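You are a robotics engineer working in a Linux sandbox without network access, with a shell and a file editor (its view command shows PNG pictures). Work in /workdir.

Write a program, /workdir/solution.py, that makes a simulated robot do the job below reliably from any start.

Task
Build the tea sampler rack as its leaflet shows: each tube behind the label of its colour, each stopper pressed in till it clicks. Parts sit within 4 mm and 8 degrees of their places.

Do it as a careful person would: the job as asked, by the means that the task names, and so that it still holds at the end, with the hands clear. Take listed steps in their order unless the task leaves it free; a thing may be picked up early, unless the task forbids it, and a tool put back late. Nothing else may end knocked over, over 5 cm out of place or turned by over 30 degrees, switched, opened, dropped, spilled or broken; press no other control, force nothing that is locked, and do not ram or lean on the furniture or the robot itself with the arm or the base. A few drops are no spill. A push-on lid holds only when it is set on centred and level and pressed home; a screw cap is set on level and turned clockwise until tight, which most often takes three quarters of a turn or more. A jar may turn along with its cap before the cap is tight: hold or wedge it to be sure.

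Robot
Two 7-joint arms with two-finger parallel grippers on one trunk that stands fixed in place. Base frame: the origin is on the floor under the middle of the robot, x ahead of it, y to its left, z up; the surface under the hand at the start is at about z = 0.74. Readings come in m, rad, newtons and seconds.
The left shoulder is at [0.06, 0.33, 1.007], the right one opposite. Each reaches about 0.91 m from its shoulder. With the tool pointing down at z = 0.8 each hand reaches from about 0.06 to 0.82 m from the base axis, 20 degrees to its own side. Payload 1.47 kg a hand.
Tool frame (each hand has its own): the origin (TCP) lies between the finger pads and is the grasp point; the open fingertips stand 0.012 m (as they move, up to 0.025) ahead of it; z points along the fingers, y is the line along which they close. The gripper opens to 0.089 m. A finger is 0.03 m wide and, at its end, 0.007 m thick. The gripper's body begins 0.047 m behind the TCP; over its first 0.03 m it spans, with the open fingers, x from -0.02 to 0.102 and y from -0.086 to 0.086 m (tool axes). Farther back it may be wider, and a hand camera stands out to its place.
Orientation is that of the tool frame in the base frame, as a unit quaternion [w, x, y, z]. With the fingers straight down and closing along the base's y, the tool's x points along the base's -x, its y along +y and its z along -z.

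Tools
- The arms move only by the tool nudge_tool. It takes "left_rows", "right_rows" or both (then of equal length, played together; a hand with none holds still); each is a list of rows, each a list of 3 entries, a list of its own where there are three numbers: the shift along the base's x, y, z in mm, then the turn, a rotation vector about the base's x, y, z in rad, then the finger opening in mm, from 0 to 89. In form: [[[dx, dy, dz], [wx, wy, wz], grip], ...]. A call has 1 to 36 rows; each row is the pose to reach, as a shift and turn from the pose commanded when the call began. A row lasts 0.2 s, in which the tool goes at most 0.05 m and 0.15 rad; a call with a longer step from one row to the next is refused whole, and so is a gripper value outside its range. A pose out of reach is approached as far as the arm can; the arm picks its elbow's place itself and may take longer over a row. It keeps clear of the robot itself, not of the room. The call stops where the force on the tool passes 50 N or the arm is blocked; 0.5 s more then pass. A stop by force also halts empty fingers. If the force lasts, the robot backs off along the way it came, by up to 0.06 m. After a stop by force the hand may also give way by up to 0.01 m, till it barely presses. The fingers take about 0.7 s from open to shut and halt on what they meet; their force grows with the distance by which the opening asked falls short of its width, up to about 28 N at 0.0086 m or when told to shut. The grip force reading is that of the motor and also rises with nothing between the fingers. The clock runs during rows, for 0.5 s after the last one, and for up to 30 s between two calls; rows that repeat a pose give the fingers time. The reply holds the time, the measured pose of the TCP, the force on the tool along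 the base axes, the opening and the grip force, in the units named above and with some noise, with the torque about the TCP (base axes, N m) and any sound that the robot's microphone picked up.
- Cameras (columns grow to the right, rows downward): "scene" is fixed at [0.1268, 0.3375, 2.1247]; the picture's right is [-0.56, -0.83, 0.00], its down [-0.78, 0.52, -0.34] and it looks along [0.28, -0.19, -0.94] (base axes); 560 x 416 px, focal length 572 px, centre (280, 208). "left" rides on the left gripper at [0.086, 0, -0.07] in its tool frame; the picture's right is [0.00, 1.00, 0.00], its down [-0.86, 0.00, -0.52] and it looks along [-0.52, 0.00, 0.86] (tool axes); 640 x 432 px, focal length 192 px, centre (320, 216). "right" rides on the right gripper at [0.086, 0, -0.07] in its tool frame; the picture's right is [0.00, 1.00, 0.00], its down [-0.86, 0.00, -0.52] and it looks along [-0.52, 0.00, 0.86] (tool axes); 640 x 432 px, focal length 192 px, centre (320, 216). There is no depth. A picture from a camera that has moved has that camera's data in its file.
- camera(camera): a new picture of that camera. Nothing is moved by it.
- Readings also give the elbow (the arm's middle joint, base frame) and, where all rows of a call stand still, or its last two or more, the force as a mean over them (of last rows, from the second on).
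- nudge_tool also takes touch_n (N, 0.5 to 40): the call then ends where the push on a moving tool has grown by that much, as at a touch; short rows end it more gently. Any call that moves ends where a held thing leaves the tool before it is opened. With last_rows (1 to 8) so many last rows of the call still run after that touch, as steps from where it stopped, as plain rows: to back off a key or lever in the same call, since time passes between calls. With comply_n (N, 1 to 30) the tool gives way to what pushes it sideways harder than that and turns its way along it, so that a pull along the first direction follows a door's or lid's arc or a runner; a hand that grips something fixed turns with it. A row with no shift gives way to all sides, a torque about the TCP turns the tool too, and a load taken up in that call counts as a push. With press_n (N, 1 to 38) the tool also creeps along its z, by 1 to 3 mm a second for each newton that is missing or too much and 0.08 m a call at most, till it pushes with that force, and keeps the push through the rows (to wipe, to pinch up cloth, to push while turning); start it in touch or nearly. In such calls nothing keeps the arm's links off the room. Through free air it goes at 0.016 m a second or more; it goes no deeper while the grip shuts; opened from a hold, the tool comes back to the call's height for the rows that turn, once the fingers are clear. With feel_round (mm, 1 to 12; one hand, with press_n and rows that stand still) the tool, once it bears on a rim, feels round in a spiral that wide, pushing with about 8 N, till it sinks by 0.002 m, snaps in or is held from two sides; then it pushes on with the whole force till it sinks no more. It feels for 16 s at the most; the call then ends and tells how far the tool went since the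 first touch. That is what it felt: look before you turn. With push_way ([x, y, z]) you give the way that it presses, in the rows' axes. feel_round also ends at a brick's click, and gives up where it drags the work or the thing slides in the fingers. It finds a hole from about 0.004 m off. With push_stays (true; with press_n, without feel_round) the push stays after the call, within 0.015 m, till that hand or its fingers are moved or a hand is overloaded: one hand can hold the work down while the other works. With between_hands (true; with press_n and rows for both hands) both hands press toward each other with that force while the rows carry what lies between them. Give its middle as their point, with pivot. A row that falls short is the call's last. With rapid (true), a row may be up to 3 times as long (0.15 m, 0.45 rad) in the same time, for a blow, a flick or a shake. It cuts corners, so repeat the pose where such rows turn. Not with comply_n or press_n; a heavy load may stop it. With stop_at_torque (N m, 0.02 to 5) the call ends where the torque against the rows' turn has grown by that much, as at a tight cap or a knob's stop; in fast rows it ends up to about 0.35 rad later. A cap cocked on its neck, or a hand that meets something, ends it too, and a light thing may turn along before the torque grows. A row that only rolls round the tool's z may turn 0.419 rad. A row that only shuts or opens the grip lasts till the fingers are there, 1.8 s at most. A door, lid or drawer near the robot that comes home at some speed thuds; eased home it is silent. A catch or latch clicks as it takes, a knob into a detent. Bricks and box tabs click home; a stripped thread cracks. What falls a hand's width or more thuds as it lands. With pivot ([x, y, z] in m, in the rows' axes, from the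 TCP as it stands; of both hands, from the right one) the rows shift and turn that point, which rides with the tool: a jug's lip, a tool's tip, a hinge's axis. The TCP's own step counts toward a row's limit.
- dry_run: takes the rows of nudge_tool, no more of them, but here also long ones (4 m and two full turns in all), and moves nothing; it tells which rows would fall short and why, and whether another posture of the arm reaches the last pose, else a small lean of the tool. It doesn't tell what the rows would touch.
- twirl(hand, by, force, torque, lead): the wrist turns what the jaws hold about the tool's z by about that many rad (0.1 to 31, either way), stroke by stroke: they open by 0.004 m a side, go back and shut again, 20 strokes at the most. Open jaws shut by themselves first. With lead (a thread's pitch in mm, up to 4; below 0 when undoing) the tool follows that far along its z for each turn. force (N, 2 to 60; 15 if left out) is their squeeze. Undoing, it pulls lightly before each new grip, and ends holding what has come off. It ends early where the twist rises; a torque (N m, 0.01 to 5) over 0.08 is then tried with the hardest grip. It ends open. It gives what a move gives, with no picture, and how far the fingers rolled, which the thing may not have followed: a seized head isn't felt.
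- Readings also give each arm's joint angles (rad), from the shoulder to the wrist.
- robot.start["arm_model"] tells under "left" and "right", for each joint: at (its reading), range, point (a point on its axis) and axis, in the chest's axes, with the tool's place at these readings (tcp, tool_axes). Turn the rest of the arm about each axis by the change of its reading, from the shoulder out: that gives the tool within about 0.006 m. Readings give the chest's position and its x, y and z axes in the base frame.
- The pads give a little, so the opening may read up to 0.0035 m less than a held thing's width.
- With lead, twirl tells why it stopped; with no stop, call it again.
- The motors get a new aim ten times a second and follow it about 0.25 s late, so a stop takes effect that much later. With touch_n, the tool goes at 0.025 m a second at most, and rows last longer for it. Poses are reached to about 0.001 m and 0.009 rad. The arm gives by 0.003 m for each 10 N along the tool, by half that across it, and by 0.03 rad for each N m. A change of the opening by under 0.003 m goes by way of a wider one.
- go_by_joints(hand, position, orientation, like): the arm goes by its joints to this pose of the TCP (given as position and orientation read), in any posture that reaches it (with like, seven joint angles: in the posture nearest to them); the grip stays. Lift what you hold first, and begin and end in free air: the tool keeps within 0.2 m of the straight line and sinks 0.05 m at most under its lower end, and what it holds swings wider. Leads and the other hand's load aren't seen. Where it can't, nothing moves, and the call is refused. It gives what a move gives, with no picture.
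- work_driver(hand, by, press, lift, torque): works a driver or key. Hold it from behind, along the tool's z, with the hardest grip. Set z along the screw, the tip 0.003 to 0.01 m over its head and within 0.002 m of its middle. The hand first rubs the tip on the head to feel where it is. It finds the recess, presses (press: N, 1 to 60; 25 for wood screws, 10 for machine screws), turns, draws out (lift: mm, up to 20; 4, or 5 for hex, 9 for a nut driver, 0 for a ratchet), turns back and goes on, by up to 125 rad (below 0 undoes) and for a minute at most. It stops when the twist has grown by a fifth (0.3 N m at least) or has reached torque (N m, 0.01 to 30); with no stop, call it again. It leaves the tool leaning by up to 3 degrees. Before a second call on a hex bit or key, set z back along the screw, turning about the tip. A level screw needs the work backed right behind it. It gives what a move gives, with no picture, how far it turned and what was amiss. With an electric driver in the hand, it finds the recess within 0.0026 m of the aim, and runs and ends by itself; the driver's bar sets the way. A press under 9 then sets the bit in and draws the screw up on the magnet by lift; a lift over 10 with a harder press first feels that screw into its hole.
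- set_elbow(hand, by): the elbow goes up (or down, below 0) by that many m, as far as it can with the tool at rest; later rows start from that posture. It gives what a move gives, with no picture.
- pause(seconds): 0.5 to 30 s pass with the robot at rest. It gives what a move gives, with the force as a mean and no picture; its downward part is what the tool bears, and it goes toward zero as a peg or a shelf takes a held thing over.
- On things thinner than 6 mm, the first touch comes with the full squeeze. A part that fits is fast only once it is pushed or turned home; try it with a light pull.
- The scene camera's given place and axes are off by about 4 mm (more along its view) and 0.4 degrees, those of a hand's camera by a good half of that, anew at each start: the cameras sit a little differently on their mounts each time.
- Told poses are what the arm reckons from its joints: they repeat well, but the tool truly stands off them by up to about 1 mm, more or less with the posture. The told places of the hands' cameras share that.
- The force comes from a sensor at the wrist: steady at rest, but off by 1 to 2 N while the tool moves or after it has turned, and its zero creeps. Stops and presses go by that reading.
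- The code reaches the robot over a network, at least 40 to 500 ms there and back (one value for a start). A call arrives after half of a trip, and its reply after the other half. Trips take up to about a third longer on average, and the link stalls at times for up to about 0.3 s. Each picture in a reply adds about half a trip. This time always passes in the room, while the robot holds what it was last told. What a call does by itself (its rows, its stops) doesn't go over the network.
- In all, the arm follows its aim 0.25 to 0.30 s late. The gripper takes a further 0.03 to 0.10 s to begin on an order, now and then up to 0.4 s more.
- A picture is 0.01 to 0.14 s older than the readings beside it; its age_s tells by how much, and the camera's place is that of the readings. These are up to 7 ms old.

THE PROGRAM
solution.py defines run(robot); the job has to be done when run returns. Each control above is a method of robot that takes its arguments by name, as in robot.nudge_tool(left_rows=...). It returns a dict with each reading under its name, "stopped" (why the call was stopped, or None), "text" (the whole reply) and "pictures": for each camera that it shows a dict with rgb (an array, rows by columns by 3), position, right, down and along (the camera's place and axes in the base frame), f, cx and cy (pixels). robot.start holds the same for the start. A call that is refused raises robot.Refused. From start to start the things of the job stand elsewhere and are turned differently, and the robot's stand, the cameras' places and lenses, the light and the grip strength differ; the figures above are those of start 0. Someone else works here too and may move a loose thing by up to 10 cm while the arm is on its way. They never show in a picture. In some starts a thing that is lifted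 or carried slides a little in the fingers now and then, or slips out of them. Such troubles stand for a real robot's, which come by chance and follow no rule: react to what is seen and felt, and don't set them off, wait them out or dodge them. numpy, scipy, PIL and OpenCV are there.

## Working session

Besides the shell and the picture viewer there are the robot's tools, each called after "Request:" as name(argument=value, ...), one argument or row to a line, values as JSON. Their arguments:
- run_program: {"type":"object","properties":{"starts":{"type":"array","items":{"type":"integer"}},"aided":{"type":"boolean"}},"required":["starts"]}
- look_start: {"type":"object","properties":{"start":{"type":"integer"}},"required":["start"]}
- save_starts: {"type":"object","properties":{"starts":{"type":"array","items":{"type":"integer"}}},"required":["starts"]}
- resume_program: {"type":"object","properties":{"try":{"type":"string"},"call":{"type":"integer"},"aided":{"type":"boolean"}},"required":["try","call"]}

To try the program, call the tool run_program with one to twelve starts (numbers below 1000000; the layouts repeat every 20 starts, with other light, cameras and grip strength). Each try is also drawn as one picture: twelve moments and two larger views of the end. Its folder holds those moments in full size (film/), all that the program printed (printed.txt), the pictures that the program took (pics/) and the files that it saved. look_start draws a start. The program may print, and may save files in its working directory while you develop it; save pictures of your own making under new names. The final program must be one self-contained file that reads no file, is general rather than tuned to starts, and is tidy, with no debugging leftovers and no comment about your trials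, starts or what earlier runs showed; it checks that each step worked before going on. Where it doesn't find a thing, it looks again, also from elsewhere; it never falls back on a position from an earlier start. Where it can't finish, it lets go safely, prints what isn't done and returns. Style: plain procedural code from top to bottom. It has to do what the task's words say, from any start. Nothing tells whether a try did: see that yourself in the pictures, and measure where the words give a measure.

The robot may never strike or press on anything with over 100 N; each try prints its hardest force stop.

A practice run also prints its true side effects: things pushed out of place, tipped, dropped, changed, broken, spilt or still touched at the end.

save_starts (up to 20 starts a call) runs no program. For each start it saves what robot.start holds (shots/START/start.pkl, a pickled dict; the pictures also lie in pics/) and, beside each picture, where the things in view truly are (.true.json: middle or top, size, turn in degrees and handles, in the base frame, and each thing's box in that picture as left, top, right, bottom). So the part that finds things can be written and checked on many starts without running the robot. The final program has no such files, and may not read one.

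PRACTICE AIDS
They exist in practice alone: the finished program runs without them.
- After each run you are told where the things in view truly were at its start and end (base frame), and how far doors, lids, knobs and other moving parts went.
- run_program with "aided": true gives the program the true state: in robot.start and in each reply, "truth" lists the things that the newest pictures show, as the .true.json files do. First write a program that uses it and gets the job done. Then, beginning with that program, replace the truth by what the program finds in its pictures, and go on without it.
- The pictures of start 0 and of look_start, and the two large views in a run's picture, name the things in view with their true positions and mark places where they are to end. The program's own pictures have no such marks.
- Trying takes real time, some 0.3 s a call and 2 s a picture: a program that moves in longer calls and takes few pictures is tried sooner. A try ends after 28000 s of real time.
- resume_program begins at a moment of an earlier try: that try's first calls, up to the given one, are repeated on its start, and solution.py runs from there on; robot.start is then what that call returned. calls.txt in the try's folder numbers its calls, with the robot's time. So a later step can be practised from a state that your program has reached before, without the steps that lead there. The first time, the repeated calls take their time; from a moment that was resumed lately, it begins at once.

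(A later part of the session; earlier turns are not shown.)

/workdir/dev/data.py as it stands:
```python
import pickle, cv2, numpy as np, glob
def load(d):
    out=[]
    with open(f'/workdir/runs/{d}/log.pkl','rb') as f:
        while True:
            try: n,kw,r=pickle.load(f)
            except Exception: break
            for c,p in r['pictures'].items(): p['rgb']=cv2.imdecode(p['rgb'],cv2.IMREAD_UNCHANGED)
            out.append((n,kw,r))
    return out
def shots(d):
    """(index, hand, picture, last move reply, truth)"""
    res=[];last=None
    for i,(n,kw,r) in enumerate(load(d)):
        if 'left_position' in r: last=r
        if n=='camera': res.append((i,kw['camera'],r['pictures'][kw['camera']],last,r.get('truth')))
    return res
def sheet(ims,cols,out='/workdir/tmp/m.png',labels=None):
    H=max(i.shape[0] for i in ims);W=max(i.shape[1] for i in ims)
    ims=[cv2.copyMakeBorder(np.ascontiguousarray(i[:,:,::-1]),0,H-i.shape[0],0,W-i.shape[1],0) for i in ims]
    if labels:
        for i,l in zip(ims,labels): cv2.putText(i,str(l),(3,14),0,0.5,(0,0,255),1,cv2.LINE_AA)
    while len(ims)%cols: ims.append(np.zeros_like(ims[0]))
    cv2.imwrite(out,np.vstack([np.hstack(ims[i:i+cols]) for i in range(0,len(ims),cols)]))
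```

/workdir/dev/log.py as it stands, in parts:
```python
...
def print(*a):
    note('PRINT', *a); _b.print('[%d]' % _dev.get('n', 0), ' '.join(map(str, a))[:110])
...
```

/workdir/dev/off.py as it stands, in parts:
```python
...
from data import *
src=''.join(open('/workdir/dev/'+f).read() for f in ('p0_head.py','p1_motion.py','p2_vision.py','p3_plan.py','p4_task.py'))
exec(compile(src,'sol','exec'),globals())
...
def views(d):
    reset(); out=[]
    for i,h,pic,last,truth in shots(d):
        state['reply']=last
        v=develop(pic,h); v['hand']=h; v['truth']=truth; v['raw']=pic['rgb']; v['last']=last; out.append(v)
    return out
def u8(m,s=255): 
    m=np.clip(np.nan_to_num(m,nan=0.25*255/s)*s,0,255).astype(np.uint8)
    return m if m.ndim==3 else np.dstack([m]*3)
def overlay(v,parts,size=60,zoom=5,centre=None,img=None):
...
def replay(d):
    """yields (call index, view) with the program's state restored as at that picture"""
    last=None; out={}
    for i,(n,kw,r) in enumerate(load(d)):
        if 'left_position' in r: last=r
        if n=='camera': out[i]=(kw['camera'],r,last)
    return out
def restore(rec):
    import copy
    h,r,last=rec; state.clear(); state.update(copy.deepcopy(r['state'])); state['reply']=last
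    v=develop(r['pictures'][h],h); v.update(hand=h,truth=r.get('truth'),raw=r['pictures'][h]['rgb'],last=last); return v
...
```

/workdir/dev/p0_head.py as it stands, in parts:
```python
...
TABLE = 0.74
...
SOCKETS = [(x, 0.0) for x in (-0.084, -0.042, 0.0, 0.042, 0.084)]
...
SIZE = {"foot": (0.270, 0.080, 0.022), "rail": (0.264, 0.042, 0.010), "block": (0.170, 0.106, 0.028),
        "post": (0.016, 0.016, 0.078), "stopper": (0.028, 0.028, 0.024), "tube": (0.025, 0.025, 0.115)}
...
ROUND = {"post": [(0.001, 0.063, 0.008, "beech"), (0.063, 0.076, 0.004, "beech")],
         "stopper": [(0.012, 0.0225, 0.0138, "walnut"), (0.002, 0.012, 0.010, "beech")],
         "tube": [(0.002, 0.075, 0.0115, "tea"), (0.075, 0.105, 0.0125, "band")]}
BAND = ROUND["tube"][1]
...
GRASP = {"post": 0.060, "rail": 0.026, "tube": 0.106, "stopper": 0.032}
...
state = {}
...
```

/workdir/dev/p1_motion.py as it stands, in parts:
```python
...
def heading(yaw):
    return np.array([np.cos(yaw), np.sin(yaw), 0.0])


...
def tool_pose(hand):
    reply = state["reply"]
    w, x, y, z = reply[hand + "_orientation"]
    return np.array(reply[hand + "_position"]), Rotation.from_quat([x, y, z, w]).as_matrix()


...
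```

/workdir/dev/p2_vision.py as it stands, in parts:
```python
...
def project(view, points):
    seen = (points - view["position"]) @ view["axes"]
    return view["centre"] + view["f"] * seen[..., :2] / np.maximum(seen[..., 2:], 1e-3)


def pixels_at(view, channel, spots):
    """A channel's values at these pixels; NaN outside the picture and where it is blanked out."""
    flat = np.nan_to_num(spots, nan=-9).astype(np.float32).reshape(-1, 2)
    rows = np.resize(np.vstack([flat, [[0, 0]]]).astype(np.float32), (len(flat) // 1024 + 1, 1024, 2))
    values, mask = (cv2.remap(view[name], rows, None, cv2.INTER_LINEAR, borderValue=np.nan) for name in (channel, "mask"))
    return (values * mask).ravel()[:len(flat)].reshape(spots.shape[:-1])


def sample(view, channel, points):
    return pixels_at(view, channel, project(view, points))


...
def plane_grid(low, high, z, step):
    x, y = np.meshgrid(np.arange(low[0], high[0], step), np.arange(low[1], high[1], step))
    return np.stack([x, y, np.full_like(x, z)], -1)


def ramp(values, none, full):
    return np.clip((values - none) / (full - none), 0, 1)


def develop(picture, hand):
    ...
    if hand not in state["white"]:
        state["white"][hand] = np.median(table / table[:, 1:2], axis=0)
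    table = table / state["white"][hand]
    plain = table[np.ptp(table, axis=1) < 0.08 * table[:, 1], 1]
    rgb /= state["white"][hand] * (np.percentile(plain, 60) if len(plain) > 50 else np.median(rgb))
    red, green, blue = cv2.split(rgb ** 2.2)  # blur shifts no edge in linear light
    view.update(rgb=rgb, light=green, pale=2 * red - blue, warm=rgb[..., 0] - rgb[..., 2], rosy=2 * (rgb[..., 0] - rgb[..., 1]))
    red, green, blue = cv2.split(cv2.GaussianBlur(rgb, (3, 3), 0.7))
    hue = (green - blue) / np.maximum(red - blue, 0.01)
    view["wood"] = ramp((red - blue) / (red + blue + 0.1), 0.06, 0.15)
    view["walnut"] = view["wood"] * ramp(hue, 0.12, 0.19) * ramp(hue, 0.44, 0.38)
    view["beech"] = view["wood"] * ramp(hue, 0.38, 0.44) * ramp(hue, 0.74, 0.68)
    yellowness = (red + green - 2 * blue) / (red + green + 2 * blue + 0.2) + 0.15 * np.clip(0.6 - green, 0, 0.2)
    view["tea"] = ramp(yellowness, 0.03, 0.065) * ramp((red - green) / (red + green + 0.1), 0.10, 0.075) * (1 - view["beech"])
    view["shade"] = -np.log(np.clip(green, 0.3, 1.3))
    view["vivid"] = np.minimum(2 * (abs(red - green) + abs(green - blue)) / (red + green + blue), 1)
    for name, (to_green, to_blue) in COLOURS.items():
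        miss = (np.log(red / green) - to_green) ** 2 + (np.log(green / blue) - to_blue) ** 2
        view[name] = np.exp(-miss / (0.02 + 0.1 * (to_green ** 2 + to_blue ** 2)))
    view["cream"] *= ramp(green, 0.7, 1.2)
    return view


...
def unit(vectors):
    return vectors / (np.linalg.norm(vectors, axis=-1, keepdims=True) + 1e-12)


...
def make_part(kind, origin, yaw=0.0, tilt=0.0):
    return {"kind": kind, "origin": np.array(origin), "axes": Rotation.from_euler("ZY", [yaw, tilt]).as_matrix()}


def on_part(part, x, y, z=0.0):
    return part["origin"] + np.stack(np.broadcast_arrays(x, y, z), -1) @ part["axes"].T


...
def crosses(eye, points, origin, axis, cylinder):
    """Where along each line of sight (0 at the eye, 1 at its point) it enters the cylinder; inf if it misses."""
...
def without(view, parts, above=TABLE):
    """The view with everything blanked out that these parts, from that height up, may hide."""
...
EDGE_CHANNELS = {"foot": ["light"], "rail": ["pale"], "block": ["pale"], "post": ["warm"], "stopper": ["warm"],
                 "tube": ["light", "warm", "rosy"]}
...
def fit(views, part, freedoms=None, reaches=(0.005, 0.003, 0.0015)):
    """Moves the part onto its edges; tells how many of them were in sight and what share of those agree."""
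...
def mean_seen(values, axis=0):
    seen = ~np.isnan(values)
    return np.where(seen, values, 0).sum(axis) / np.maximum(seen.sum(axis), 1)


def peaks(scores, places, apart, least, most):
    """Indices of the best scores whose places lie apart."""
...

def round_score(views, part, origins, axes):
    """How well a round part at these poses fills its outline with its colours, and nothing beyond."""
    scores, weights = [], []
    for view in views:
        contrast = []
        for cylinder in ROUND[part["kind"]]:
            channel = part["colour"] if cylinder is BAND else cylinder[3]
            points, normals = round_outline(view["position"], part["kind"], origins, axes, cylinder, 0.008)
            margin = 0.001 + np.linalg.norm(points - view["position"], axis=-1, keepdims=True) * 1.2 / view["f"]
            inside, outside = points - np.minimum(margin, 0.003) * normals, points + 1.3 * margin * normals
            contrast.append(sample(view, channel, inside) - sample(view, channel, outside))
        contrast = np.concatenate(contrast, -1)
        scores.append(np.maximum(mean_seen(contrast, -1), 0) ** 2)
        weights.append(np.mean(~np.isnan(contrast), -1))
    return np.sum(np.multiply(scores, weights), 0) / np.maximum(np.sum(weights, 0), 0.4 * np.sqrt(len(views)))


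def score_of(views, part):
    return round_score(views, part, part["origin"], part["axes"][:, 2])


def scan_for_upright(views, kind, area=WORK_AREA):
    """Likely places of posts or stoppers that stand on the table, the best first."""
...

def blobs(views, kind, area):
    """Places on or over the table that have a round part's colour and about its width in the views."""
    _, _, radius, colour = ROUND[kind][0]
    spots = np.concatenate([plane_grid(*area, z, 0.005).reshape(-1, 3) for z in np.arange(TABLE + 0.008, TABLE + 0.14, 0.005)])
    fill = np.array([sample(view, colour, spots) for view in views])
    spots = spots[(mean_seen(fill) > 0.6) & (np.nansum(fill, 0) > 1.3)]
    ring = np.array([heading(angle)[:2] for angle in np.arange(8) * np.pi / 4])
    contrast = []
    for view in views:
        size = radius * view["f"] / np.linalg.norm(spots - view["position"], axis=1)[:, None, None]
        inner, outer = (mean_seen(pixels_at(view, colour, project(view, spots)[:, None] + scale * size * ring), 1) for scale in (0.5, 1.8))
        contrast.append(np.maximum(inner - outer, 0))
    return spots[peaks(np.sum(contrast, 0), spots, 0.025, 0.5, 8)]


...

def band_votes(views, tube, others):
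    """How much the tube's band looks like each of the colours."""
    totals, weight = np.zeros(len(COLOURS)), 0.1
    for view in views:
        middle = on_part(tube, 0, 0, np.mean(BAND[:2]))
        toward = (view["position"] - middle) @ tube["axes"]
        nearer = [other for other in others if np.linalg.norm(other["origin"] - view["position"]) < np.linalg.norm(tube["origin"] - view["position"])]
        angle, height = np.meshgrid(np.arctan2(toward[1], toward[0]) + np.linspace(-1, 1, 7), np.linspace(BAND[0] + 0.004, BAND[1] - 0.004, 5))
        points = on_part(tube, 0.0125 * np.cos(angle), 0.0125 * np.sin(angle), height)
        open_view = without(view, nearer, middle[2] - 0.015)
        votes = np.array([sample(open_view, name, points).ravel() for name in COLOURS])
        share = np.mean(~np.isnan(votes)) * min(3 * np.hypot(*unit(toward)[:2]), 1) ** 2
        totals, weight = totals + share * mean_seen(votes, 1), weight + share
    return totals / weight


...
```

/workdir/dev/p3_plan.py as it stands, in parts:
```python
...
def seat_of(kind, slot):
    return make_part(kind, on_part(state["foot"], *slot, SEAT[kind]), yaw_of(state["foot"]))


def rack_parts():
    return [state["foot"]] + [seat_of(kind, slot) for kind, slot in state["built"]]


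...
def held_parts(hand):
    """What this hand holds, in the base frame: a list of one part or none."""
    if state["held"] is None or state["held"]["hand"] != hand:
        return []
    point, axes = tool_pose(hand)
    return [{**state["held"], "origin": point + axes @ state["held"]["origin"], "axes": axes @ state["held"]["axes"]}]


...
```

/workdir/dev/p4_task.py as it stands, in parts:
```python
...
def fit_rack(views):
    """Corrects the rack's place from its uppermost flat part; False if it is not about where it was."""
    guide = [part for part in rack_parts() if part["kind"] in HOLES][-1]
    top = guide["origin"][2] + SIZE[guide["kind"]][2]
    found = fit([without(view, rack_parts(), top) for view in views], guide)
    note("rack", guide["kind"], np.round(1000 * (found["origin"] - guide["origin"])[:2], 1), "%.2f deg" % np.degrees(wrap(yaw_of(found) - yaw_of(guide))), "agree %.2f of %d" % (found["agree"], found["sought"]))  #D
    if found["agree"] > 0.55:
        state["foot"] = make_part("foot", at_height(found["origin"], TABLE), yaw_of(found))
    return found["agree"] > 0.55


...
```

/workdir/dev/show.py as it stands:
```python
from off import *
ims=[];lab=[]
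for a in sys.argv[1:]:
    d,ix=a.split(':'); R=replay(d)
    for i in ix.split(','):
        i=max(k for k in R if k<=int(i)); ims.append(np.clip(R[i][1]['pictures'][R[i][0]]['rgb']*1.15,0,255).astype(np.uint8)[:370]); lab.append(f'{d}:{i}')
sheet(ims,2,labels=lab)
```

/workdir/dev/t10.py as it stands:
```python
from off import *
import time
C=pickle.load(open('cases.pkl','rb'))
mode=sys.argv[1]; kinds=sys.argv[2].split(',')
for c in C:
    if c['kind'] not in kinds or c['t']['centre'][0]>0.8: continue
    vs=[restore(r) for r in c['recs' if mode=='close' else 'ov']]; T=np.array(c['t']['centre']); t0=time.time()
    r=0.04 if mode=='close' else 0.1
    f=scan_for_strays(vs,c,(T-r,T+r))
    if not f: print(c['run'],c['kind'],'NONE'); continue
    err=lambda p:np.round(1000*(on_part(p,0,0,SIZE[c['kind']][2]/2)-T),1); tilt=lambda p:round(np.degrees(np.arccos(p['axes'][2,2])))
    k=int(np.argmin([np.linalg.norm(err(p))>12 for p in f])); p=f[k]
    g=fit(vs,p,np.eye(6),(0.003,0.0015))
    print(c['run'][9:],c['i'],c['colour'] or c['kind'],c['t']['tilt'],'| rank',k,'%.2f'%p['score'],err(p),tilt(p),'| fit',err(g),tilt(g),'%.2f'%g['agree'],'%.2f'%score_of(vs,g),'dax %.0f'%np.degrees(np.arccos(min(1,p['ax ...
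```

```bash
cd /workdir/dev; python3 - <<'E'
s=open('p2_vision.py').read()
old=s[s.index('def blobs('):s.index('def band_votes')]
new='''def blobs(views, channel, radius, area):
    """Places on or over the table that have this colour and about this size in the views."""
    spots = np.concatenate([plane_grid(*area, z, 0.005).reshape(-1, 3) for z in np.arange(TABLE + 0.008, TABLE + 0.14, 0.005)])
    fill = np.array([sample(view, channel, spots) for view in views])
    spots = spots[(mean_seen(fill) > 0.6) & (np.nansum(fill, 0) > 1.3)]
    ring = np.array([heading(angle)[:2] for angle in np.arange(8) * np.pi / 4])
    contrast = 0
    for view in views:
        size = radius * view["f"] / np.linalg.norm(spots - view["position"], axis=1)[:, None, None]
        inner, outer = (pixels_at(view, channel, project(view, spots)[:, None] + scale * size * ring) for scale in (0.5, 1.8))
        contrast = contrast + np.maximum(mean_seen(inner - outer, 1), 0)
    return spots[peaks(contrast, spots, 0.02, 0.5, 8)]


def best_pose_near(views, part, spot, cylinder):
    """Breeds guesses at the pose of a round part that has this cylinder at about this spot."""
    chance = np.random.default_rng(0)
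    length = SIZE[part["kind"]][2]
    axes = unit(chance.normal(size=(1500, 3)))
    middles = spot + 0.003 * chance.normal(size=axes.shape) + (length / 2 - chance.uniform(*cylinder[:2], (len(axes), 1))) * axes
    for spread in 0.82 ** np.arange(12):
        scores = round_score(views, part, middles - length / 2 * axes, axes)
        best = np.argsort(-scores)[:15]
        parents = np.repeat(best, 20)
        noise = spread * chance.normal(size=(3, len(parents), 3))
        noise[:, ::20] = 0
        middles = middles[parents] + 0.003 * noise[0] + 0.1 * length * noise[1, :, :1] * axes[parents]
        axes = unit(axes[parents] + 0.008 / length * noise[2])
        turned = np.arange(len(axes)) % 5 == 1
        middles[turned] += (sum(ROUND[part["kind"]][0][:2]) - length) * axes[turned]
        axes[turned] *= -1
    pose = make_part(part["kind"], middles[0] - length / 2 * axes[0], np.arctan2(axes[0, 1], axes[0, 0]), np.arccos(axes[0, 2]))
    return {**pose, "colour": part.get("colour"), "score": scores.max()}


def scan_for_strays(views, part, area):
    """Likely poses, in any attitude, of a round part like this one, the best first."""
    found = [best_pose_near(views, part, spot, cylinder) for cylinder in ROUND[part["kind"]] if cylinder[2] > 0.005
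             for spot in blobs(views, channel_of(part, cylinder), cylinder[2], area)]
    return sorted(found, key=lambda pose: -pose["score"])


'''
s=s.replace(old,new)
s=s.replace('''            channel = part["colour"] if cylinder is BAND else cylinder[3]
''','''            channel = channel_of(part, cylinder)
''')
s=s.replace('''def round_score(''','''def channel_of(part, cylinder):
    return part["colour"] if cylinder is BAND else cylinder[3]


def round_score(''')
open('p2_vision.py','w').write(s)
E
python3 t10.py close stopper,post,tube | cut -c1-150; python3 show.py 009_start14:130,132,134 009_start15:171
```

```text
9 118 post 90 | rank 0 0.89 [-0.8 -0.5  1.6] 90 | fit [-0.3  0.3  0.3] 90 0.93 0.83 dax 1 | others [] 1.5s
9 124 post 90 | rank 0 0.79 [-0.3  0.9  3.2] 90 | fit [-0.6  1.2  0.5] 90 0.85 0.74 dax 0 | others [0.37, 0.3] 1.6s
9 130 green 90 | rank 0 0.45 [-1.1 -0.1  0.9] 89 | fit [0.1 0.3 4.8] 101 0.87 0.26 dax 12 | others [0.2, 0.16] 3.2s
9 137 blue 90 | rank 0 0.67 [-1.5 -0.4  1.8] 93 | fit [-0.7  0.1  3.9] 100 0.84 0.47 dax 7 | others [0.2, 0.2] 2.6s
9 143 stopper 180 | rank 0 0.54 [ 0.2  0.6 -0.7] 167 | fit [-0.7  0.3 -1.6] 176 0.85 0.38 dax 16 | others [0.17, 0.1] 1.5s
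10 134 post 90 | rank 0 0.91 [ 2.5 -0.4  2.2] 96 | fit [ 2.1 -0.8  0.5] 93 0.97 0.89 dax 3 | others [0.62] 1.6s
10 140 red 90 | rank 0 0.45 [ 0.8 -0.9 -1.1] 88 | fit [ 0.1 -0.9  4.1] 97 0.87 0.32 dax 9 | others [0.11] 2.4s
10 148 stopper 9 | rank 0 0.96 [ 0.8 -2.1 -0.2] 8 | fit [ 1.9 -2.5  0.8] 20 0.79 0.48 dax 12 | others [0.78, 0.78] 3.0s
10 156 stopper 68 | rank 0 0.96 [ 2.5 -0.3  1.4] 62 | fit [ 2.5 -0.4  0.6] 62 0.84 0.96 dax 1 | others [0.18, 0.17] 1.9s
10 162 stopper 68 | rank 0 0.94 [ 2.5 -0.3 -0.2] 60 | fit [2.4 0.2 0.2] 62 0.81 0.93 dax 3 | others [0.33, 0.31] 1.8s
10 168 stopper 109 | rank 3 0.84 [ 2.7 -0.3  2. ] 98 | fit [ 2.  -0.6  0.9] 104 0.85 0.70 dax 6 | others [0.99, 0.99] 2.9s
12 118 post 90 | rank 0 0.89 [-0.5 -1.2  1.1] 88 | fit [ 0.  -1.   1.1] 89 0.96 0.86 dax 1 | others [0.8, 0.56] 1.6s
12 124 post 90 | rank 0 0.91 [ 0.6 -0.7  0.9] 90 | fit [ 0.3 -0.8  0.5] 90 0.92 0.91 dax 0 | others [0.88, 0.6] 1.6s
12 136 red 90 | rank 0 0.46 [-1.   0.3 -1.6] 88 | fit [-0.1  0.6 -4.3] 87 0.83 0.40 dax 1 | others [0.21, 0.14] 2.5s
12 142 cream 90 | rank 0 0.63 [-1.3  1.2 -2.8] 89 | fit [-0.8 -0.7  2.6] 98 0.75 0.46 dax 10 | others [0.2] 2.5s
12 149 stopper 69 | rank 6 0.76 [-1.  -0.3  0.3] 63 | fit [-0.7 -0.3  0. ] 62 0.95 0.74 dax 3 | others [0.87, 0.87] 3.0s
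12 156 stopper 69 | rank 0 0.85 [ 0.8 -0.2  1.6] 67 | fit [ 0.4 -0.6 -0.2] 66 0.96 0.83 dax 4 | others [0.73, 0.73] 2.8s
13 125 post 90 | rank 0 0.99 [ 0.2 -1.8  0.3] 94 | fit [ 0.4 -1.6  0.5] 92 0.95 0.99 dax 3 | others [0.62, 0.6] 1.6s
13 131 red 90 | rank 0 0.40 [ 1.   2.  -1.7] 89 | fit [-0.4 -1.8  4.6] 102 0.81 0.20 dax 14 | others [] 2.5s
13 138 stopper 90 | rank 0 0.35 [ 0.2 -0.7 -8.2] 15 | fit [-0.2 -0.4 -5.4] 14 0.66 0.33 dax 2 | others [0.19, 0.12] 2.4s
13 145 stopper 68 | rank 0 0.97 [-0.1 -1.5  0.5] 61 | fit [ 0.2 -0.9  0.8] 60 0.81 0.93 dax 1 | others [0.12, 0.11] 2.0s
14 128 post 90 | rank 0 0.54 [-37.7 -61.5  76.5] 34 | fit [-37.3 -57.6  74.4] 33 0.58 0.22 dax 1 | others [0.54, 0.54] 1.6s
14 134 post 106 | rank 0 0.51 [5.5 2.9 5.6] 127 | fit [-0.4  0.2  2.7] 110 0.92 0.46 dax 17 | others [0.44, 0.39] 1.6s
14 140 cream 90 | rank 0 0.71 [-1.3  0.4 -1. ] 91 | fit [-0.8 -0.6  2.8] 99 0.80 0.56 dax 8 | others [0.16] 2.9s
14 148 blue 97 | rank 0 0.63 [ 0.6 -0.2  0.2] 99 | fit [ 0.4 -0.8  3.9] 106 0.78 0.40 dax 7 | others [0.21, 0.2] 2.4s
14 155 stopper 69 | rank 0 0.96 [-0.7  0.3  1. ] 62 | fit [-0.7  0.2 -0.5] 62 0.96 0.94 dax 0 | others [0.08, 0.07] 2.1s
15 134 red 90 | rank 0 0.45 [ 0.1  1.2 -4. ] 90 | fit [-0.2 -0.9  4.8] 97 0.94 0.37 dax 8 | others [0.19, 0.16] 2.6s
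15 142 cream 75 | rank 0 0.51 [-0.4 -0.1 -1. ] 74 | fit [-0.2 -3.3 -4.1] 67 0.73 0.23 dax 7 | others [0.27, 0.14] 3.2s
15 148 stopper 68 | rank 0 0.98 [1.6 1.4 0.9] 65 | fit [0.9 1.5 0.9] 62 0.95 0.95 dax 2 | others [0.53, 0.23] 2.2s
15 155 stopper 68 | rank 0 0.99 [-1.2  2.   0.5] 65 | fit [-0.6  1.5  0.7] 63 0.94 0.98 dax 2 | others [0.31, 0.1] 1.3s
15 161 stopper 68 | rank 0 0.98 [-0.5 -0.5 -1.4] 61 | fit [-0.5 -0.2 -0.5] 62 0.97 0.94 dax 2 | others [] 1.1s
15 167 stopper 8 | rank 0 0.48 [-4.6  0.7 11. ] 156 | fit [-3.9  1.5 12.9] 155 0.71 0.28 dax 9 | others [0.21, 0.14] 2.6s
```

View /workdir/tmp/m.png

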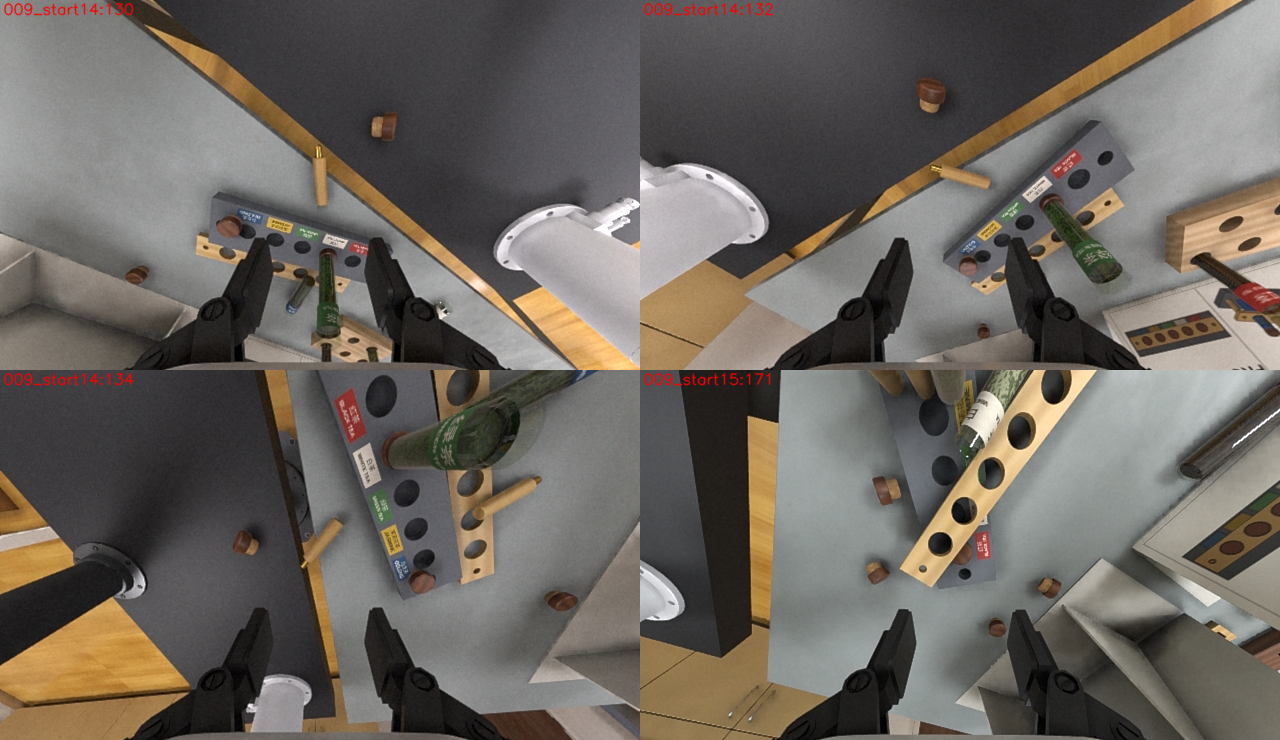

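```bash
cd /workdir/dev; python3 - <<'E'
s=open('p2_vision.py').read()
s=s.replace('''    return spots[peaks(contrast, spots, 0.02, 0.5, 8)]''','''    lying = spots[:, 2] < TABLE + radius + 0.003
    return spots[peaks(contrast * lying, spots, 0.02, 0.5, 5) + peaks(contrast * ~lying, spots, 0.02, 0.5, 6)]''')
open('p2_vision.py','w').write(s)
E
python3 t10.py close post | cut -c1-150 | grep '^14'; python3 t10.py ov stopper,post,tube | sed 's/| fit.*| others/| others/'
cat > t11.py <<'E'
from off import *
C=pickle.load(open('cases.pkl','rb'))
for kind in ('post','stopper'):
    out=[]
    for c in C:
        if c['kind']!=kind or c['t']['centre'][0]>0.8: continue
        T=np.array(c['t']['centre']); row=[]
        for r in c['recs']:
            v=restore(r); f=scan_for_upright([v],kind,(T-0.025,T+0.025))
            if f: g=fit([v],f[0]); row.append('%.2f/%.2f'%(score_of([v],g),g['agree']))
        print(kind,c['t']['tilt'],row)
res={}
for d in ['008_start%d'%i for i in (1,2,3,4,5,11)]:
    R=replay(d)
    for i in sorted(R):
        st=R[i][1]['state']; h=R[i][0]; p=np.array(R[i][2][h+'_position'])
        for q in st['loose']:
            if q['kind'] in('post','stopper') and np.linalg.norm((q['origin']-p)[:2])<0.01 and not st['held']:
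                v=restore(R[i]); g=fit([v],q); res.setdefault((q['kind'],p[2]-0.74-GRASP[q['kind']]>0.02),[]).append((score_of([v],g),g['agree']))
for k,a in res.items(): print(k,len(a),np.round(np.percentile(a,[0,10,50],axis=0).T,2).tolist())
E
python3 t11.py
```

```text
14 128 post 90 | rank 4 0.45 [-0.6  3.   8.5] 72 | fit [-0.5  1.1  1.2] 86 0.82 0.33 dax 16 | others [0.54, 0.54] 2.3s
14 134 post 106 | rank 0 0.52 [5.2 2.8 6.3] 127 | fit [-0.4  0.2  2.6] 110 0.92 0.46 dax 17 | others [0.44, 0.39] 2.2s
9 118 post 90 | rank 0 0.90 [-2.  -0.1  4.8] 93 | others [0.51, 0.51] 2.8s
9 124 post 90 | rank 0 0.85 [ 1.3 -1.8  1.7] 90 | others [] 2.9s
9 130 green 90 | rank 0 0.48 [-1.5 -0.3  0.6] 94 | others [0.18, 0.14] 6.3s
9 137 blue 90 | rank 0 0.69 [-1.   0.3  0.5] 88 | others [] 5.2s
9 143 stopper 180 | rank 2 0.50 [ 0.6  0.  -1.1] 160 | others [0.64, 0.62] 3.4s
10 134 post 90 | rank 0 0.98 [2.2 1.  1.1] 90 | others [] 2.5s
10 140 red 90 | rank 6 0.19 [ 1.4  1.  -4. ] 91 | others [0.26, 0.26] 4.6s
10 148 stopper 9 | rank 9 0.75 [ 0.8 -1.   1.6] 19 | others [0.99, 0.97] 5.0s
10 156 stopper 68 | rank 4 0.96 [ 2.2 -0.7  0.3] 62 | others [0.99, 0.99] 5.3s
10 162 stopper 68 | rank 0 0.99 [1.3 0.6 2.5] 71 | others [0.96, 0.96] 5.1s
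10 168 stopper 109 | rank 0 0.81 [ 2.6 -0.4  0.9] 97 | others [0.75, 0.75] 4.7s
12 118 post 90 | rank 4 0.76 [-0.4 -1.   3. ] 83 | others [0.8, 0.8] 3.2s
12 124 post 90 | rank 0 0.80 [ 0.8 -1.4  3.3] 91 | others [0.76, 0.75] 3.2s
12 136 red 90 | rank 0 0.34 [-2.3  0.3  0.3] 91 | others [0.08, 0.08] 5.2s
12 142 cream 90 | rank 0 0.80 [-2.4  0.2 -0.3] 89 | others [0.4, 0.36] 4.5s
12 149 stopper 69 | rank 12 0.54 [-2.5  0.   4.8] 60 | others [0.89, 0.89] 6.2s
12 156 stopper 69 | rank 6 0.81 [ 0.7 -0.1 -2.5] 53 | others [0.84, 0.84] 5.8s
13 125 post 90 | rank 0 1.00 [-0.4 -2.4 -0.1] 90 | others [0.4, 0.4] 3.2s
13 131 red 90 | rank 0 0.46 [ 1.3  0.9 -4.2] 87 | others [0.09, 0.06] 4.5s
13 138 stopper 90 | rank 0 0.57 [ 0.1 -0.8  2.1] 90 | others [0.16, 0.13] 4.8s
13 145 stopper 68 | rank 0 0.92 [-2.7 -1.3  0.2] 70 | others [0.33, 0.13] 3.8s
14 128 post 90 | rank 0 0.57 [ 91.6 -17.4  41.1] 141 | others [0.57, 0.47] 1.1s
14 134 post 106 | rank 0 0.62 [ 2.  -0.1  0.2] 113 | others [0.47, 0.47] 2.9s
14 140 cream 90 | rank 0 0.76 [-4.4  3.5 -6.9] 84 | others [0.44] 2.7s
14 148 blue 97 | rank 0 0.58 [-0.9 -0.1 -0.3] 101 | others [0.28] 4.8s
009_start14 stopper NONE
15 134 red 90 | rank 2 0.23 [2.1 0.7 3.5] 89 | others [0.38, 0.34] 4.5s
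15 142 cream 75 | rank 0 0.47 [-0.4 -0.7  3.2] 72 | others [0.22, 0.18] 5.4s
15 148 stopper 68 | rank 5 0.91 [0.5 1.8 3.3] 63 | others [0.98, 0.98] 4.6s
15 155 stopper 68 | rank 0 0.98 [-2.   2.8  3.3] 74 | others [0.92, 0.91] 5.3s
15 161 stopper 68 | rank 0 0.84 [-0.4 -0.3  1.6] 62 | others [0.84, 0.84] 2.3s
15 167 stopper 8 | rank 8 0.29 [-4.1  1.2 10.9] 151 | others [0.98, 0.98] 5.4s
post 90 ['0.27/0.42']
post 90 ['0.30/0.57']
post 90 ['0.80/0.72']
post 90 ['0.09/0.32']
post 90 []
post 90 ['0.56/0.61']
post 90 ['0.67/0.63']
post 106 ['0.66/0.67']
stopper 180 []
stopper 9 ['0.89/0.89', '0.89/0.86', '0.88/0.93']
stopper 68 ['0.50/0.78', '0.23/0.61', '0.18/0.61']
stopper 68 ['0.41/0.78', '0.19/0.63', '0.25/0.56']
stopper 109 ['0.17/0.76', '0.26/0.59']
stopper 69 ['0.15/0.61']
stopper 69 ['0.26/0.56', '0.57/0.82', '0.30/0.63']
stopper 90 ['0.33/0.71', '0.32/0.66']
stopper 68 ['0.24/0.63', '0.22/0.68', '0.32/0.79']
stopper 69 ['0.27/0.58', '0.59/0.76', '0.54/0.75']
stopper 68 ['0.64/0.78', '0.31/0.72', '0.23/0.61']
stopper 68 ['0.23/0.56', '0.37/0.67']
stopper 68 ['0.23/0.63', '0.28/0.61', '0.64/0.83']
stopper 8 ['0.23/0.63', '0.43/0.71']
('post', np.True_) 12 [[0.74, 0.93, 1.0], [0.87, 0.98, 1.0]]
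('post', np.False_) 12 [[0.9, 0.92, 1.0], [0.74, 0.8, 0.89]]
('stopper', np.True_) 28 [[0.32, 0.53, 0.66], [0.79, 0.91, 0.97]]
('stopper', np.False_) 28 [[0.35, 0.45, 0.71], [0.75, 0.79, 0.91]]
```

```bash
cd /workdir/dev; python3 - <<'E'
s=open('p2_vision.py').read()
old=s[s.index('    hue = (green - blue)'):s.index('    view["shade"] =')]
new='''    hue, warmth = (green - blue) / np.maximum(red - blue, 0.01), (red - blue) / (red + blue + 0.1)
    view["wood"] = ramp(warmth, 0.06, 0.15)
    view["walnut"] = view["wood"] * ramp(hue, 0.12, 0.19) * ramp(hue, 0.44, 0.38)
    view["beech"] = view["wood"] * ramp(hue, 0.38, 0.44) * ramp(hue, 0.74, 0.68)
    view["tea"] = np.maximum(ramp((green - blue) / (green + blue + 0.1), 0.025, 0.06) * ramp(hue, 0.62, 0.75),
                             ramp(green, 0.7, 0.55) * ramp(warmth, 0.015, 0.045) * ramp(warmth, 0.21, 0.17))
'''
s=s.replace(old,new)
open('p2_vision.py','w').write(s)
E
cat > t12.py <<'E'
from off import *
res=[]
for d in ['008_start%d'%i for i in (1,2,3,4,5,11)]:
    R=replay(d)
    for i in sorted(R):
        st=R[i][1]['state']; h=R[i][0]; p=np.array(R[i][2][h+'_position'])
        for q in st['loose']:
            if q['kind'] in('stopper',) and np.linalg.norm((q['origin']-p)[:2])<0.01 and not st['held']:
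                v=restore(R[i]); g=fit([v],q); res.append((score_of([v],g),v,g))
res.sort(key=lambda r:r[0]); ims=[];lab=[]
for s,v,g in res[:24:3]:
    ims+=[overlay(v,[g],60,4,img=u8(v['rgb'],170)),overlay(v,[g],60,4,img=u8(np.dstack([v['walnut'],0*v['tea'],v['beech']])))]; lab+=['%.2f'%s,'']
sheet(ims,4,labels=lab)
E
python3 t12.py; python3 t10.py ov tube | sed 's/| fit.*| others/| others/'
```

```text
9 130 green 90 | rank 0 0.51 [-1.7 -0.5  2.1] 95 | others [0.18, 0.18] 7.9s
9 137 blue 90 | rank 0 0.76 [-1.3  0.4  0.5] 88 | others [] 6.1s
10 140 red 90 | rank 0 0.26 [ 0.7  1.2 -2. ] 91 | others [0.19, 0.18] 5.3s
12 136 red 90 | rank 0 0.52 [-1.7  0.2  0.6] 91 | others [0.09, 0.09] 5.9s
12 142 cream 90 | rank 0 0.82 [-2.3  0.1  0.4] 87 | others [0.45, 0.38] 4.9s
13 131 red 90 | rank 0 0.58 [ 0.3 -0.2 -1.8] 90 | others [0.1, 0.08] 5.4s
14 140 cream 90 | rank 0 0.78 [-4.3  3.3 -7.1] 84 | others [0.52, 0.35] 3.2s
14 148 blue 97 | rank 0 0.58 [-1.4 -0.4 -1.4] 98 | others [0.29] 5.8s
15 134 red 90 | rank 0 0.37 [1.3 0.4 4. ] 95 | others [0.28, 0.27] 5.1s
15 142 cream 75 | rank 0 0.45 [-1.1 -0.7  3.6] 73 | others [0.14, 0.12] 6.6s
```

View /workdir/tmp/m.png

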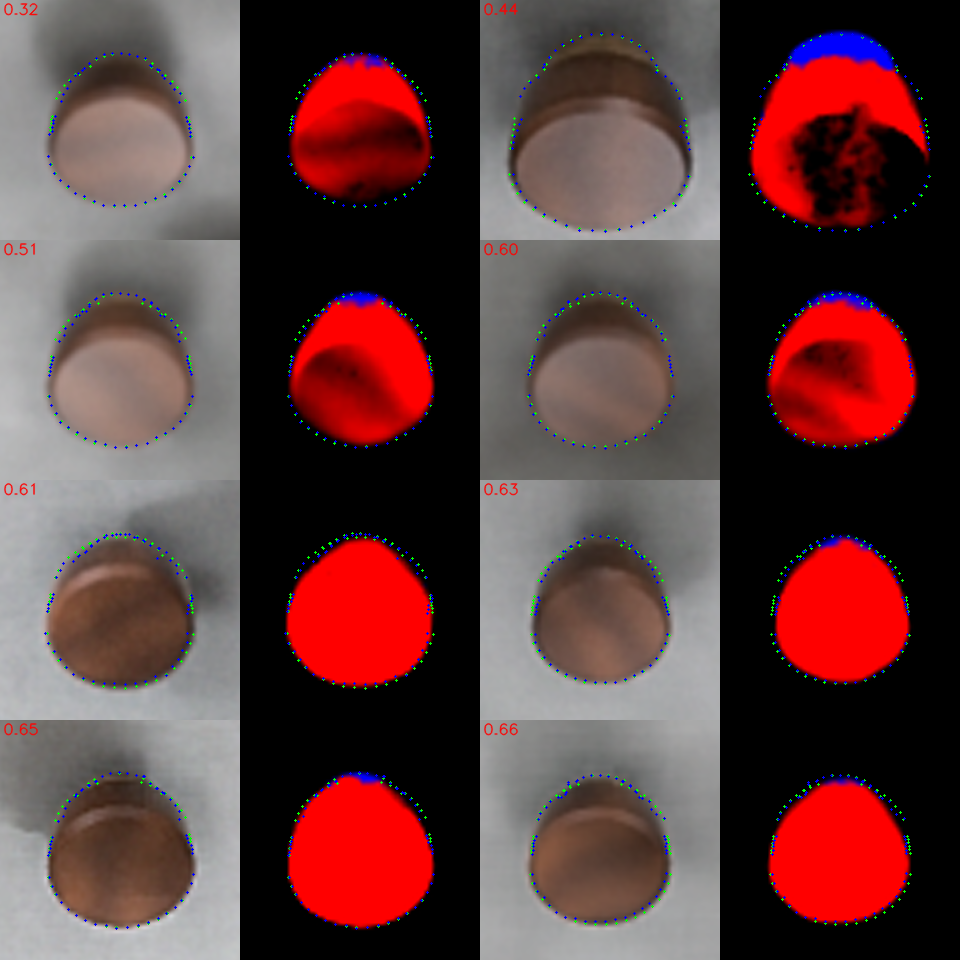

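```bash
cd /workdir/dev; python3 - <<'E'
s=open('p2_vision.py').read()
s=s.replace('''    view["walnut"] = view["wood"] * ramp(hue, 0.12, 0.19) * ramp(hue, 0.44, 0.38)
''','''    view["walnut"] = ramp(warmth - 0.06 * ramp(green, 0.75, 0.55), 0.025, 0.07) * ramp(hue, 0.08, 0.17) * ramp(hue, 0.44, 0.38)
''')
old=s[s.index('            contrast.append(sample(view, channel, inside)'):s.index('        contrast = np.concatenate(contrast, -1)')]
new='''            entries = [crosses(view["position"], inside, origins[..., None, :], axes[..., None, :], each) for each in ROUND[part["kind"]]]
            in_front = np.argmin(entries, 0) == ROUND[part["kind"]].index(cylinder)
            contrast.append(np.where(in_front, sample(view, channel, inside) - sample(view, channel, outside), np.nan))
'''
s=s.replace(old,new)
open('p2_vision.py','w').write(s)
E
python3 t11.py | tail -18; python3 t10.py close stopper,tube | cut -c1-140 | sed 's/| fit.*| others/| others/'
```

```text
stopper 180 []
stopper 9 ['1.00/0.89', '1.00/0.86', '1.00/0.93']
stopper 68 ['0.62/0.78', '0.25/0.61', '0.16/0.58']
stopper 68 ['0.48/0.78', '0.20/0.63', '0.23/0.53']
stopper 109 ['0.16/0.76', '0.29/0.59']
stopper 69 ['0.18/0.58', '0.14/0.61', '0.17/0.63']
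stopper 69 ['0.29/0.56', '0.65/0.82', '0.37/0.63']
stopper 90 ['0.44/0.68', '0.44/0.68']
stopper 68 ['0.27/0.58', '0.20/0.66', '0.44/0.79']
stopper 69 ['0.31/0.58', '0.66/0.76', '0.63/0.76']
stopper 68 ['0.73/0.78', '0.36/0.72', '0.26/0.60']
stopper 68 ['0.23/0.56', '0.24/0.65', '0.43/0.67']
stopper 68 ['0.21/0.63', '0.28/0.61', '0.63/0.83']
stopper 8 ['0.26/0.63', '0.49/0.69']
('post', np.True_) 12 [[0.74, 0.93, 1.0], [0.87, 0.98, 1.0]]
('post', np.False_) 12 [[0.9, 0.92, 1.0], [0.74, 0.8, 0.89]]
('stopper', np.True_) 28 [[0.78, 0.86, 0.93], [0.79, 0.91, 0.97]]
('stopper', np.False_) 28 [[0.56, 0.68, 0.85], [0.75, 0.79, 0.91]]
9 130 green 90 | rank 0 0.56 [-1.2 -0.7  2. ] 90 | others [0.27, 0.25] 9.1s
9 137 blue 90 | rank 0 0.78 [-1.1 -0.5  1.6] 92 | others [0.37] 5.9s
9 143 stopper 180 | rank 0 0.73 [-0.6  1.2 -0.9] 175 | others [0.25, 0.09] 2.6s
10 140 red 90 | rank 0 0.69 [ 0.7  0.4 -2. ] 89 | others [] 6.0s
10 148 stopper 9 | rank 0 1.00 [ 1.8 -1.9 -0.4] 7 | others [0.89, 0.89] 5.3s
10 156 stopper 68 | rank 0 0.97 [ 2.7 -0.4  0.8] 64 | others [0.2, 0.19] 4.1s
10 162 stopper 68 | rank 0 0.96 [ 2.   0.1 -1. ] 64 | others [0.65, 0.23] 4.9s
10 168 stopper 109 | rank 3 0.87 [ 2.8 -0.1  2.9] 123 | others [1.0, 1.0] 6.8s
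12 136 red 90 | rank 0 0.72 [-0.3  0.1 -0.3] 89 | others [0.34, 0.23] 6.5s
12 142 cream 90 | rank 0 0.70 [-0.7  1.2 -1.3] 92 | others [0.35] 5.6s
12 149 stopper 69 | rank 8 0.77 [-0.9 -0.5  0.2] 62 | others [0.99, 0.99] 6.8s
12 156 stopper 69 | rank 0 0.88 [ 0.2 -0.1  2.1] 65 | others [0.73, 0.73] 6.6s
13 131 red 90 | rank 0 0.74 [0.3 0.2 0.4] 89 | others [0.32] 7.2s
13 138 stopper 90 | rank 0 0.39 [  1.3  -1.2 -11.1] 20 | others [0.3, 0.22] 6.0s
13 145 stopper 68 | rank 0 0.97 [ 0.2 -2.2  0. ] 59 | others [0.32, 0.2] 5.1s
14 140 cream 90 | rank 0 0.80 [-1.2  0.3 -0.7] 91 | others [0.39, 0.31] 8.2s
14 148 blue 97 | rank 0 0.69 [ 0.5 -0.2  1. ] 99 | others [0.42, 0.41] 6.7s
14 155 stopper 69 | rank 0 0.98 [-1.2  0.3  1.1] 62 | others [0.35, 0.09] 4.7s
15 134 red 90 | rank 0 0.63 [-0.2  0.5 -1. ] 90 | others [0.32, 0.24] 7.5s
15 142 cream 75 | rank 0 0.60 [-0.2 -0.4 -0.6] 74 | others [0.36, 0.36] 9.4s
15 148 stopper 68 | rank 0 0.99 [1.4 1.  2.4] 61 | others [0.64, 0.14] 4.4s
15 155 stopper 68 | rank 0 1.00 [-0.2  2.2  1.4] 61 | others [0.33, 0.23] 3.7s
15 161 stopper 68 | rank 0 0.99 [ 0.  -0.3 -2. ] 61 | others [0.11, 0.1] 3.7s
15 167 stopper 8 | rank 0 0.51 [-2.4  1.5  9.6] 152 | others [0.15, 0.12] 6.5s
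```

```bash
cd /workdir/dev; cat > t13.py <<'E'
from off import *
def nearer(view,part,parts):
    d=lambda p:np.hypot(*(p['origin']-view['position'])[:2])
    return [p for p in parts if p['kind'] in ROUND and d(p)<d(part)-0.01]
ims=[];lab=[]
for d in ['008_start%d'%i for i in (2,3,4,5,11)]+['007_start0']:
    R=replay(d); done=set()
    for i in sorted(R):
        st=R[i][1]['state']
        if st['held'] and st['held']['kind']=='stopper' and len(st['built'])>=8:
            v=restore(R[i]); h=held_parts(v['hand'])[0]
            k=len(st['built'])-8; slot=SOCKETS[k]; t={**seat_of('tube',slot),'colour':st['labels'][k]}
            if np.linalg.norm((h['origin']-t['origin'])[:2])>0.01 or k in done: continue
            done.add(k)
            tt=min([x for x in v['truth'] if x['name'].endswith('tube')],key=lambda x:np.linalg.norm(np.array(x['centre'])-on_part(t,0,0,0.0575)))
            ts=min([x for x in v['truth'] if x['name'].endswith('stopper')],key=lambda x:np.linalg.norm(np.array(x['centre'])-on_part(h,0,0,0.012)))
            vv=without(v,[h]+nearer(v,t,rack_parts()),t['origin'][2]+0.075)
            g=fit([vv],t,reaches=(0.003,0.0015)); A=tool_pose(v['hand'])[1]
            e=(np.array(tt['centre'])-on_part(t,0,0,0.0575))@A; eh=(np.array(ts['centre'])-on_part(h,0,0,0.012))@A; sh=(g['origin']-t['origin'])@A
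            print(d[4:],i,t['colour'],'true-rel',np.round(1000*(e-eh)[:2],1),'fit',np.round(1000*sh[:2],1),'resid',np.round(1000*(e-eh-sh)[:2],1),'%.2f of %d'%(g['agree'],g['sought']))
E
python3 t13.py
```

```text
start2 165 red true-rel [-0.2 -0.4] fit [-0.2 -1.4] resid [0. 1.] 0.74 of 54
start2 180 cream true-rel [-1.7  1.1] fit [-0.8  0.1] resid [-1.  1.] 0.87 of 55
start2 195 green true-rel [-1.3  0.9] fit [-0.9  0.6] resid [-0.4  0.3] 0.71 of 55
start2 210 yellow true-rel [-0.3  0.7] fit [-0.8 -0. ] resid [0.5 0.8] 0.84 of 56
start2 225 blue true-rel [-1.4  1. ] fit [1.3 0.2] resid [-2.7  0.8] 0.74 of 68
start3 166 red true-rel [ 1.8 -1.9] fit [ 2.7 -1.5] resid [-0.9 -0.4] 0.85 of 68
start3 181 cream true-rel [-0.   0.7] fit [0.3 0.6] resid [-0.3  0.1] 0.81 of 27
start3 196 green true-rel [0.1 0.6] fit [ 2.6 -0.2] resid [-2.5  0.8] 0.91 of 22
start3 211 yellow true-rel [0.3 0.9] fit [1.1 0.5] resid [-0.7  0.4] 1.00 of 26
start3 226 blue true-rel [-2.3 -0.3] fit [ 2.5 -0.4] resid [-4.8  0.1] 0.95 of 21
start4 160 red true-rel [-0.2  1.8] fit [0. 1.] resid [-0.2  0.8] 0.84 of 55
start4 175 cream true-rel [-0.3  0.1] fit [-0.5 -0.2] resid [0.2 0.3] 0.80 of 54
start4 190 green true-rel [-0.8  1.1] fit [0.5 0.1] resid [-1.3  0.9] 0.76 of 54
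start4 205 yellow true-rel [-0.5  0.4] fit [0.2 0.1] resid [-0.6  0.3] 0.81 of 54
start4 220 blue true-rel [1.3 1.3] fit [ 1.5 -0.1] resid [-0.2  1.4] 0.87 of 68
start5 167 red true-rel [ 0.9 -0.3] fit [1.9 0.8] resid [-1.  -1.1] 0.79 of 52
start5 182 cream true-rel [-0.7 -1.6] fit [ 0.9 -0.3] resid [-1.5 -1.3] 0.87 of 54
start5 197 green true-rel [ 0.1 -1.6] fit [1.7 0.2] resid [-1.6 -1.8] 0.77 of 52
start5 212 yellow true-rel [-1.1 -1.5] fit [-0.7 -0.2] resid [-0.5 -1.3] 0.75 of 55
start5 227 blue true-rel [-1.5 -1.1] fit [1.5 0.2] resid [-3.  -1.2] 0.85 of 68Traceback (most recent call last):
  File "/workdir/dev/t13.py", line 11, in <module>
    v=restore(R[i]); h=held_parts(v['hand'])[0]
                       ~~~~~~~~~~~~~~~~~~~~~^^^
IndexError: list index out of range
```

```bash
cd /workdir/dev; cat > t13.py <<'E'
from off import *
import off
def nearer(view,part,parts):
    d=lambda p:np.hypot(*(p['origin']-view['position'])[:2])
    return [p for p in parts if p['kind'] in ROUND and d(p)<d(part)-0.01]
ims=[];lab=[];RES=[]
for d in ['008_start%d'%i for i in (2,3,4,5,11)]+['007_start0']:
    R=replay(d); done=set()
    for i in sorted(R):
        st=R[i][1]['state']
        if st['held'] and st['held']['kind']=='stopper' and len(st['built'])>=8 and st['held']['hand']==R[i][0]:
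            v=restore(R[i]); h=held_parts(v['hand'])[0]
            k=len(st['built'])-8; slot=SOCKETS[k]; t={**seat_of('tube',slot),'colour':st['labels'][k]}
            if np.linalg.norm((h['origin']-t['origin'])[:2])>0.01 or k in done: continue
            done.add(k)
            tt=min([x for x in v['truth'] if x['name'].endswith('tube')],key=lambda x:np.linalg.norm(np.array(x['centre'])-on_part(t,0,0,0.0575)))
            ts=min([x for x in v['truth'] if x['name'].endswith('stopper')],key=lambda x:np.linalg.norm(np.array(x['centre'])-on_part(h,0,0,0.012)))
            vv=without(v,[h]+nearer(v,t,rack_parts()),t['origin'][2]+0.075); A=tool_pose(v['hand'])[1]
            e=(np.array(tt['centre'])-on_part(t,0,0,0.0575))@A; eh=(np.array(ts['centre'])-on_part(h,0,0,0.012))@A
            row=[1000*(e-eh)[0]]
            for ch in (['light','warm','rosy'],[t['colour']]):
                EDGE_CHANNELS['tube']=ch
                g=fit([vv],t,reaches=(0.003,0.0015)); sh=(g['origin']-t['origin'])@A; row+=[1000*(e-eh-sh)[0],g['agree']]
                if k in (1,4) and len(ims)<20 and len(ch)==1 or k==4 and len(ims)<20: ims.append(overlay(vv,[g],size=60,zoom=4,centre=project(v,on_part(t,0,0,0.1)))); lab.append(f'{d[4:]}:{i} {len(ch)} %.1f'%row[-2])
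            f0=state['foot']; import io,contextlib
            with contextlib.redirect_stdout(io.StringIO()): fit_rack([without(v,[h])])
            row.append(1000*(e-eh-(seat_of('tube',slot)['origin']-t['origin'])@A)[0])
            RES.append(row); print(d[4:],i,t['colour'],np.round(row,1))
print(np.round(np.mean(RES,0),2),np.round(np.std(RES,0),2))
sheet(ims,5,labels=lab)
E
python3 t13.py
```

```text
start2 165 red [-0.2  0.   0.7  0.6  0.6 -0.7]
start2 180 cream [-1.7 -1.   0.9 -1.1  0.8 -1.9]
start2 195 green [-1.3 -0.4  0.7  1.1  0.4 -0.7]
start2 210 yellow [-0.3  0.5  0.8  0.4  0.5  0.1]
start2 225 blue [-1.4 -2.7  0.7  0.1  0.4 -1.5]
start3 166 red [ 1.8 -0.9  0.9  0.6  0.5  0.3]
start3 181 cream [-0.  -0.3  0.8 -0.4  0.7  0.3]
start3 196 green [ 0.1 -2.5  0.9  0.4  0.3 -0.1]
start3 211 yellow [ 0.3 -0.7  1.   0.1  0.7  0.2]
start3 226 blue [-2.3 -4.8  1.  -1.1  0.2 -2.8]
start4 160 red [-0.2 -0.2  0.8  0.1  0.5 -0.5]
start4 175 cream [-0.3  0.2  0.8 -0.1  0.8 -0.3]
start4 190 green [-0.8 -1.3  0.8 -0.1  0.5 -0.1]
start4 205 yellow [-0.5 -0.6  0.8 -0.7  0.6 -0.2]
start4 220 blue [ 1.3 -0.2  0.9  1.8  0.4  1.3]
start5 167 red [ 0.9 -1.   0.8 -0.8  0.4  0.8]
start5 182 cream [-0.7 -1.5  0.9 -1.8  0.7 -0.8]
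start5 197 green [ 0.1 -1.6  0.8 -0.   0.4 -1.1]
start5 212 yellow [-1.1 -0.5  0.7 -0.8  0.6 -0.7]
start5 227 blue [-1.5 -3.   0.9  0.2  0.3 -4. ]
start11 172 red [-1.2 -1.2  0.7 -0.2  0.6 -3.2]
start11 187 cream [-2.5 -0.3  0.7 -0.6  0.6 -0.4]
start11 216 green [-0.4 -2.6  0.8  0.3  0.4 -0.9]
start11 246 yellow [-1.8 -1.1  0.7 -1.1  0.7 -1.5]
start11 277 blue [-1.6 -4.1  1.  -0.3  0.2 -1.3]
start0 160 red [-1.1 -0.7  0.8 -0.4  0.6 -1.3]
start0 173 cream [-0.7 -0.9  0.7 -1.   0.7 -0.8]
start0 186 green [-0.9 -1.4  0.7 -0.2  0.6 -0.9]
start0 199 yellow [1.  0.7 0.6 1.7 0.6 1.4]
start0 212 blue [ 0.5 -0.8  0.8  2.6  0.2  0.5]
[-0.56 -1.17  0.8  -0.03  0.51 -0.69] [1.03 1.25 0.09 0.93 0.17 1.18]
```

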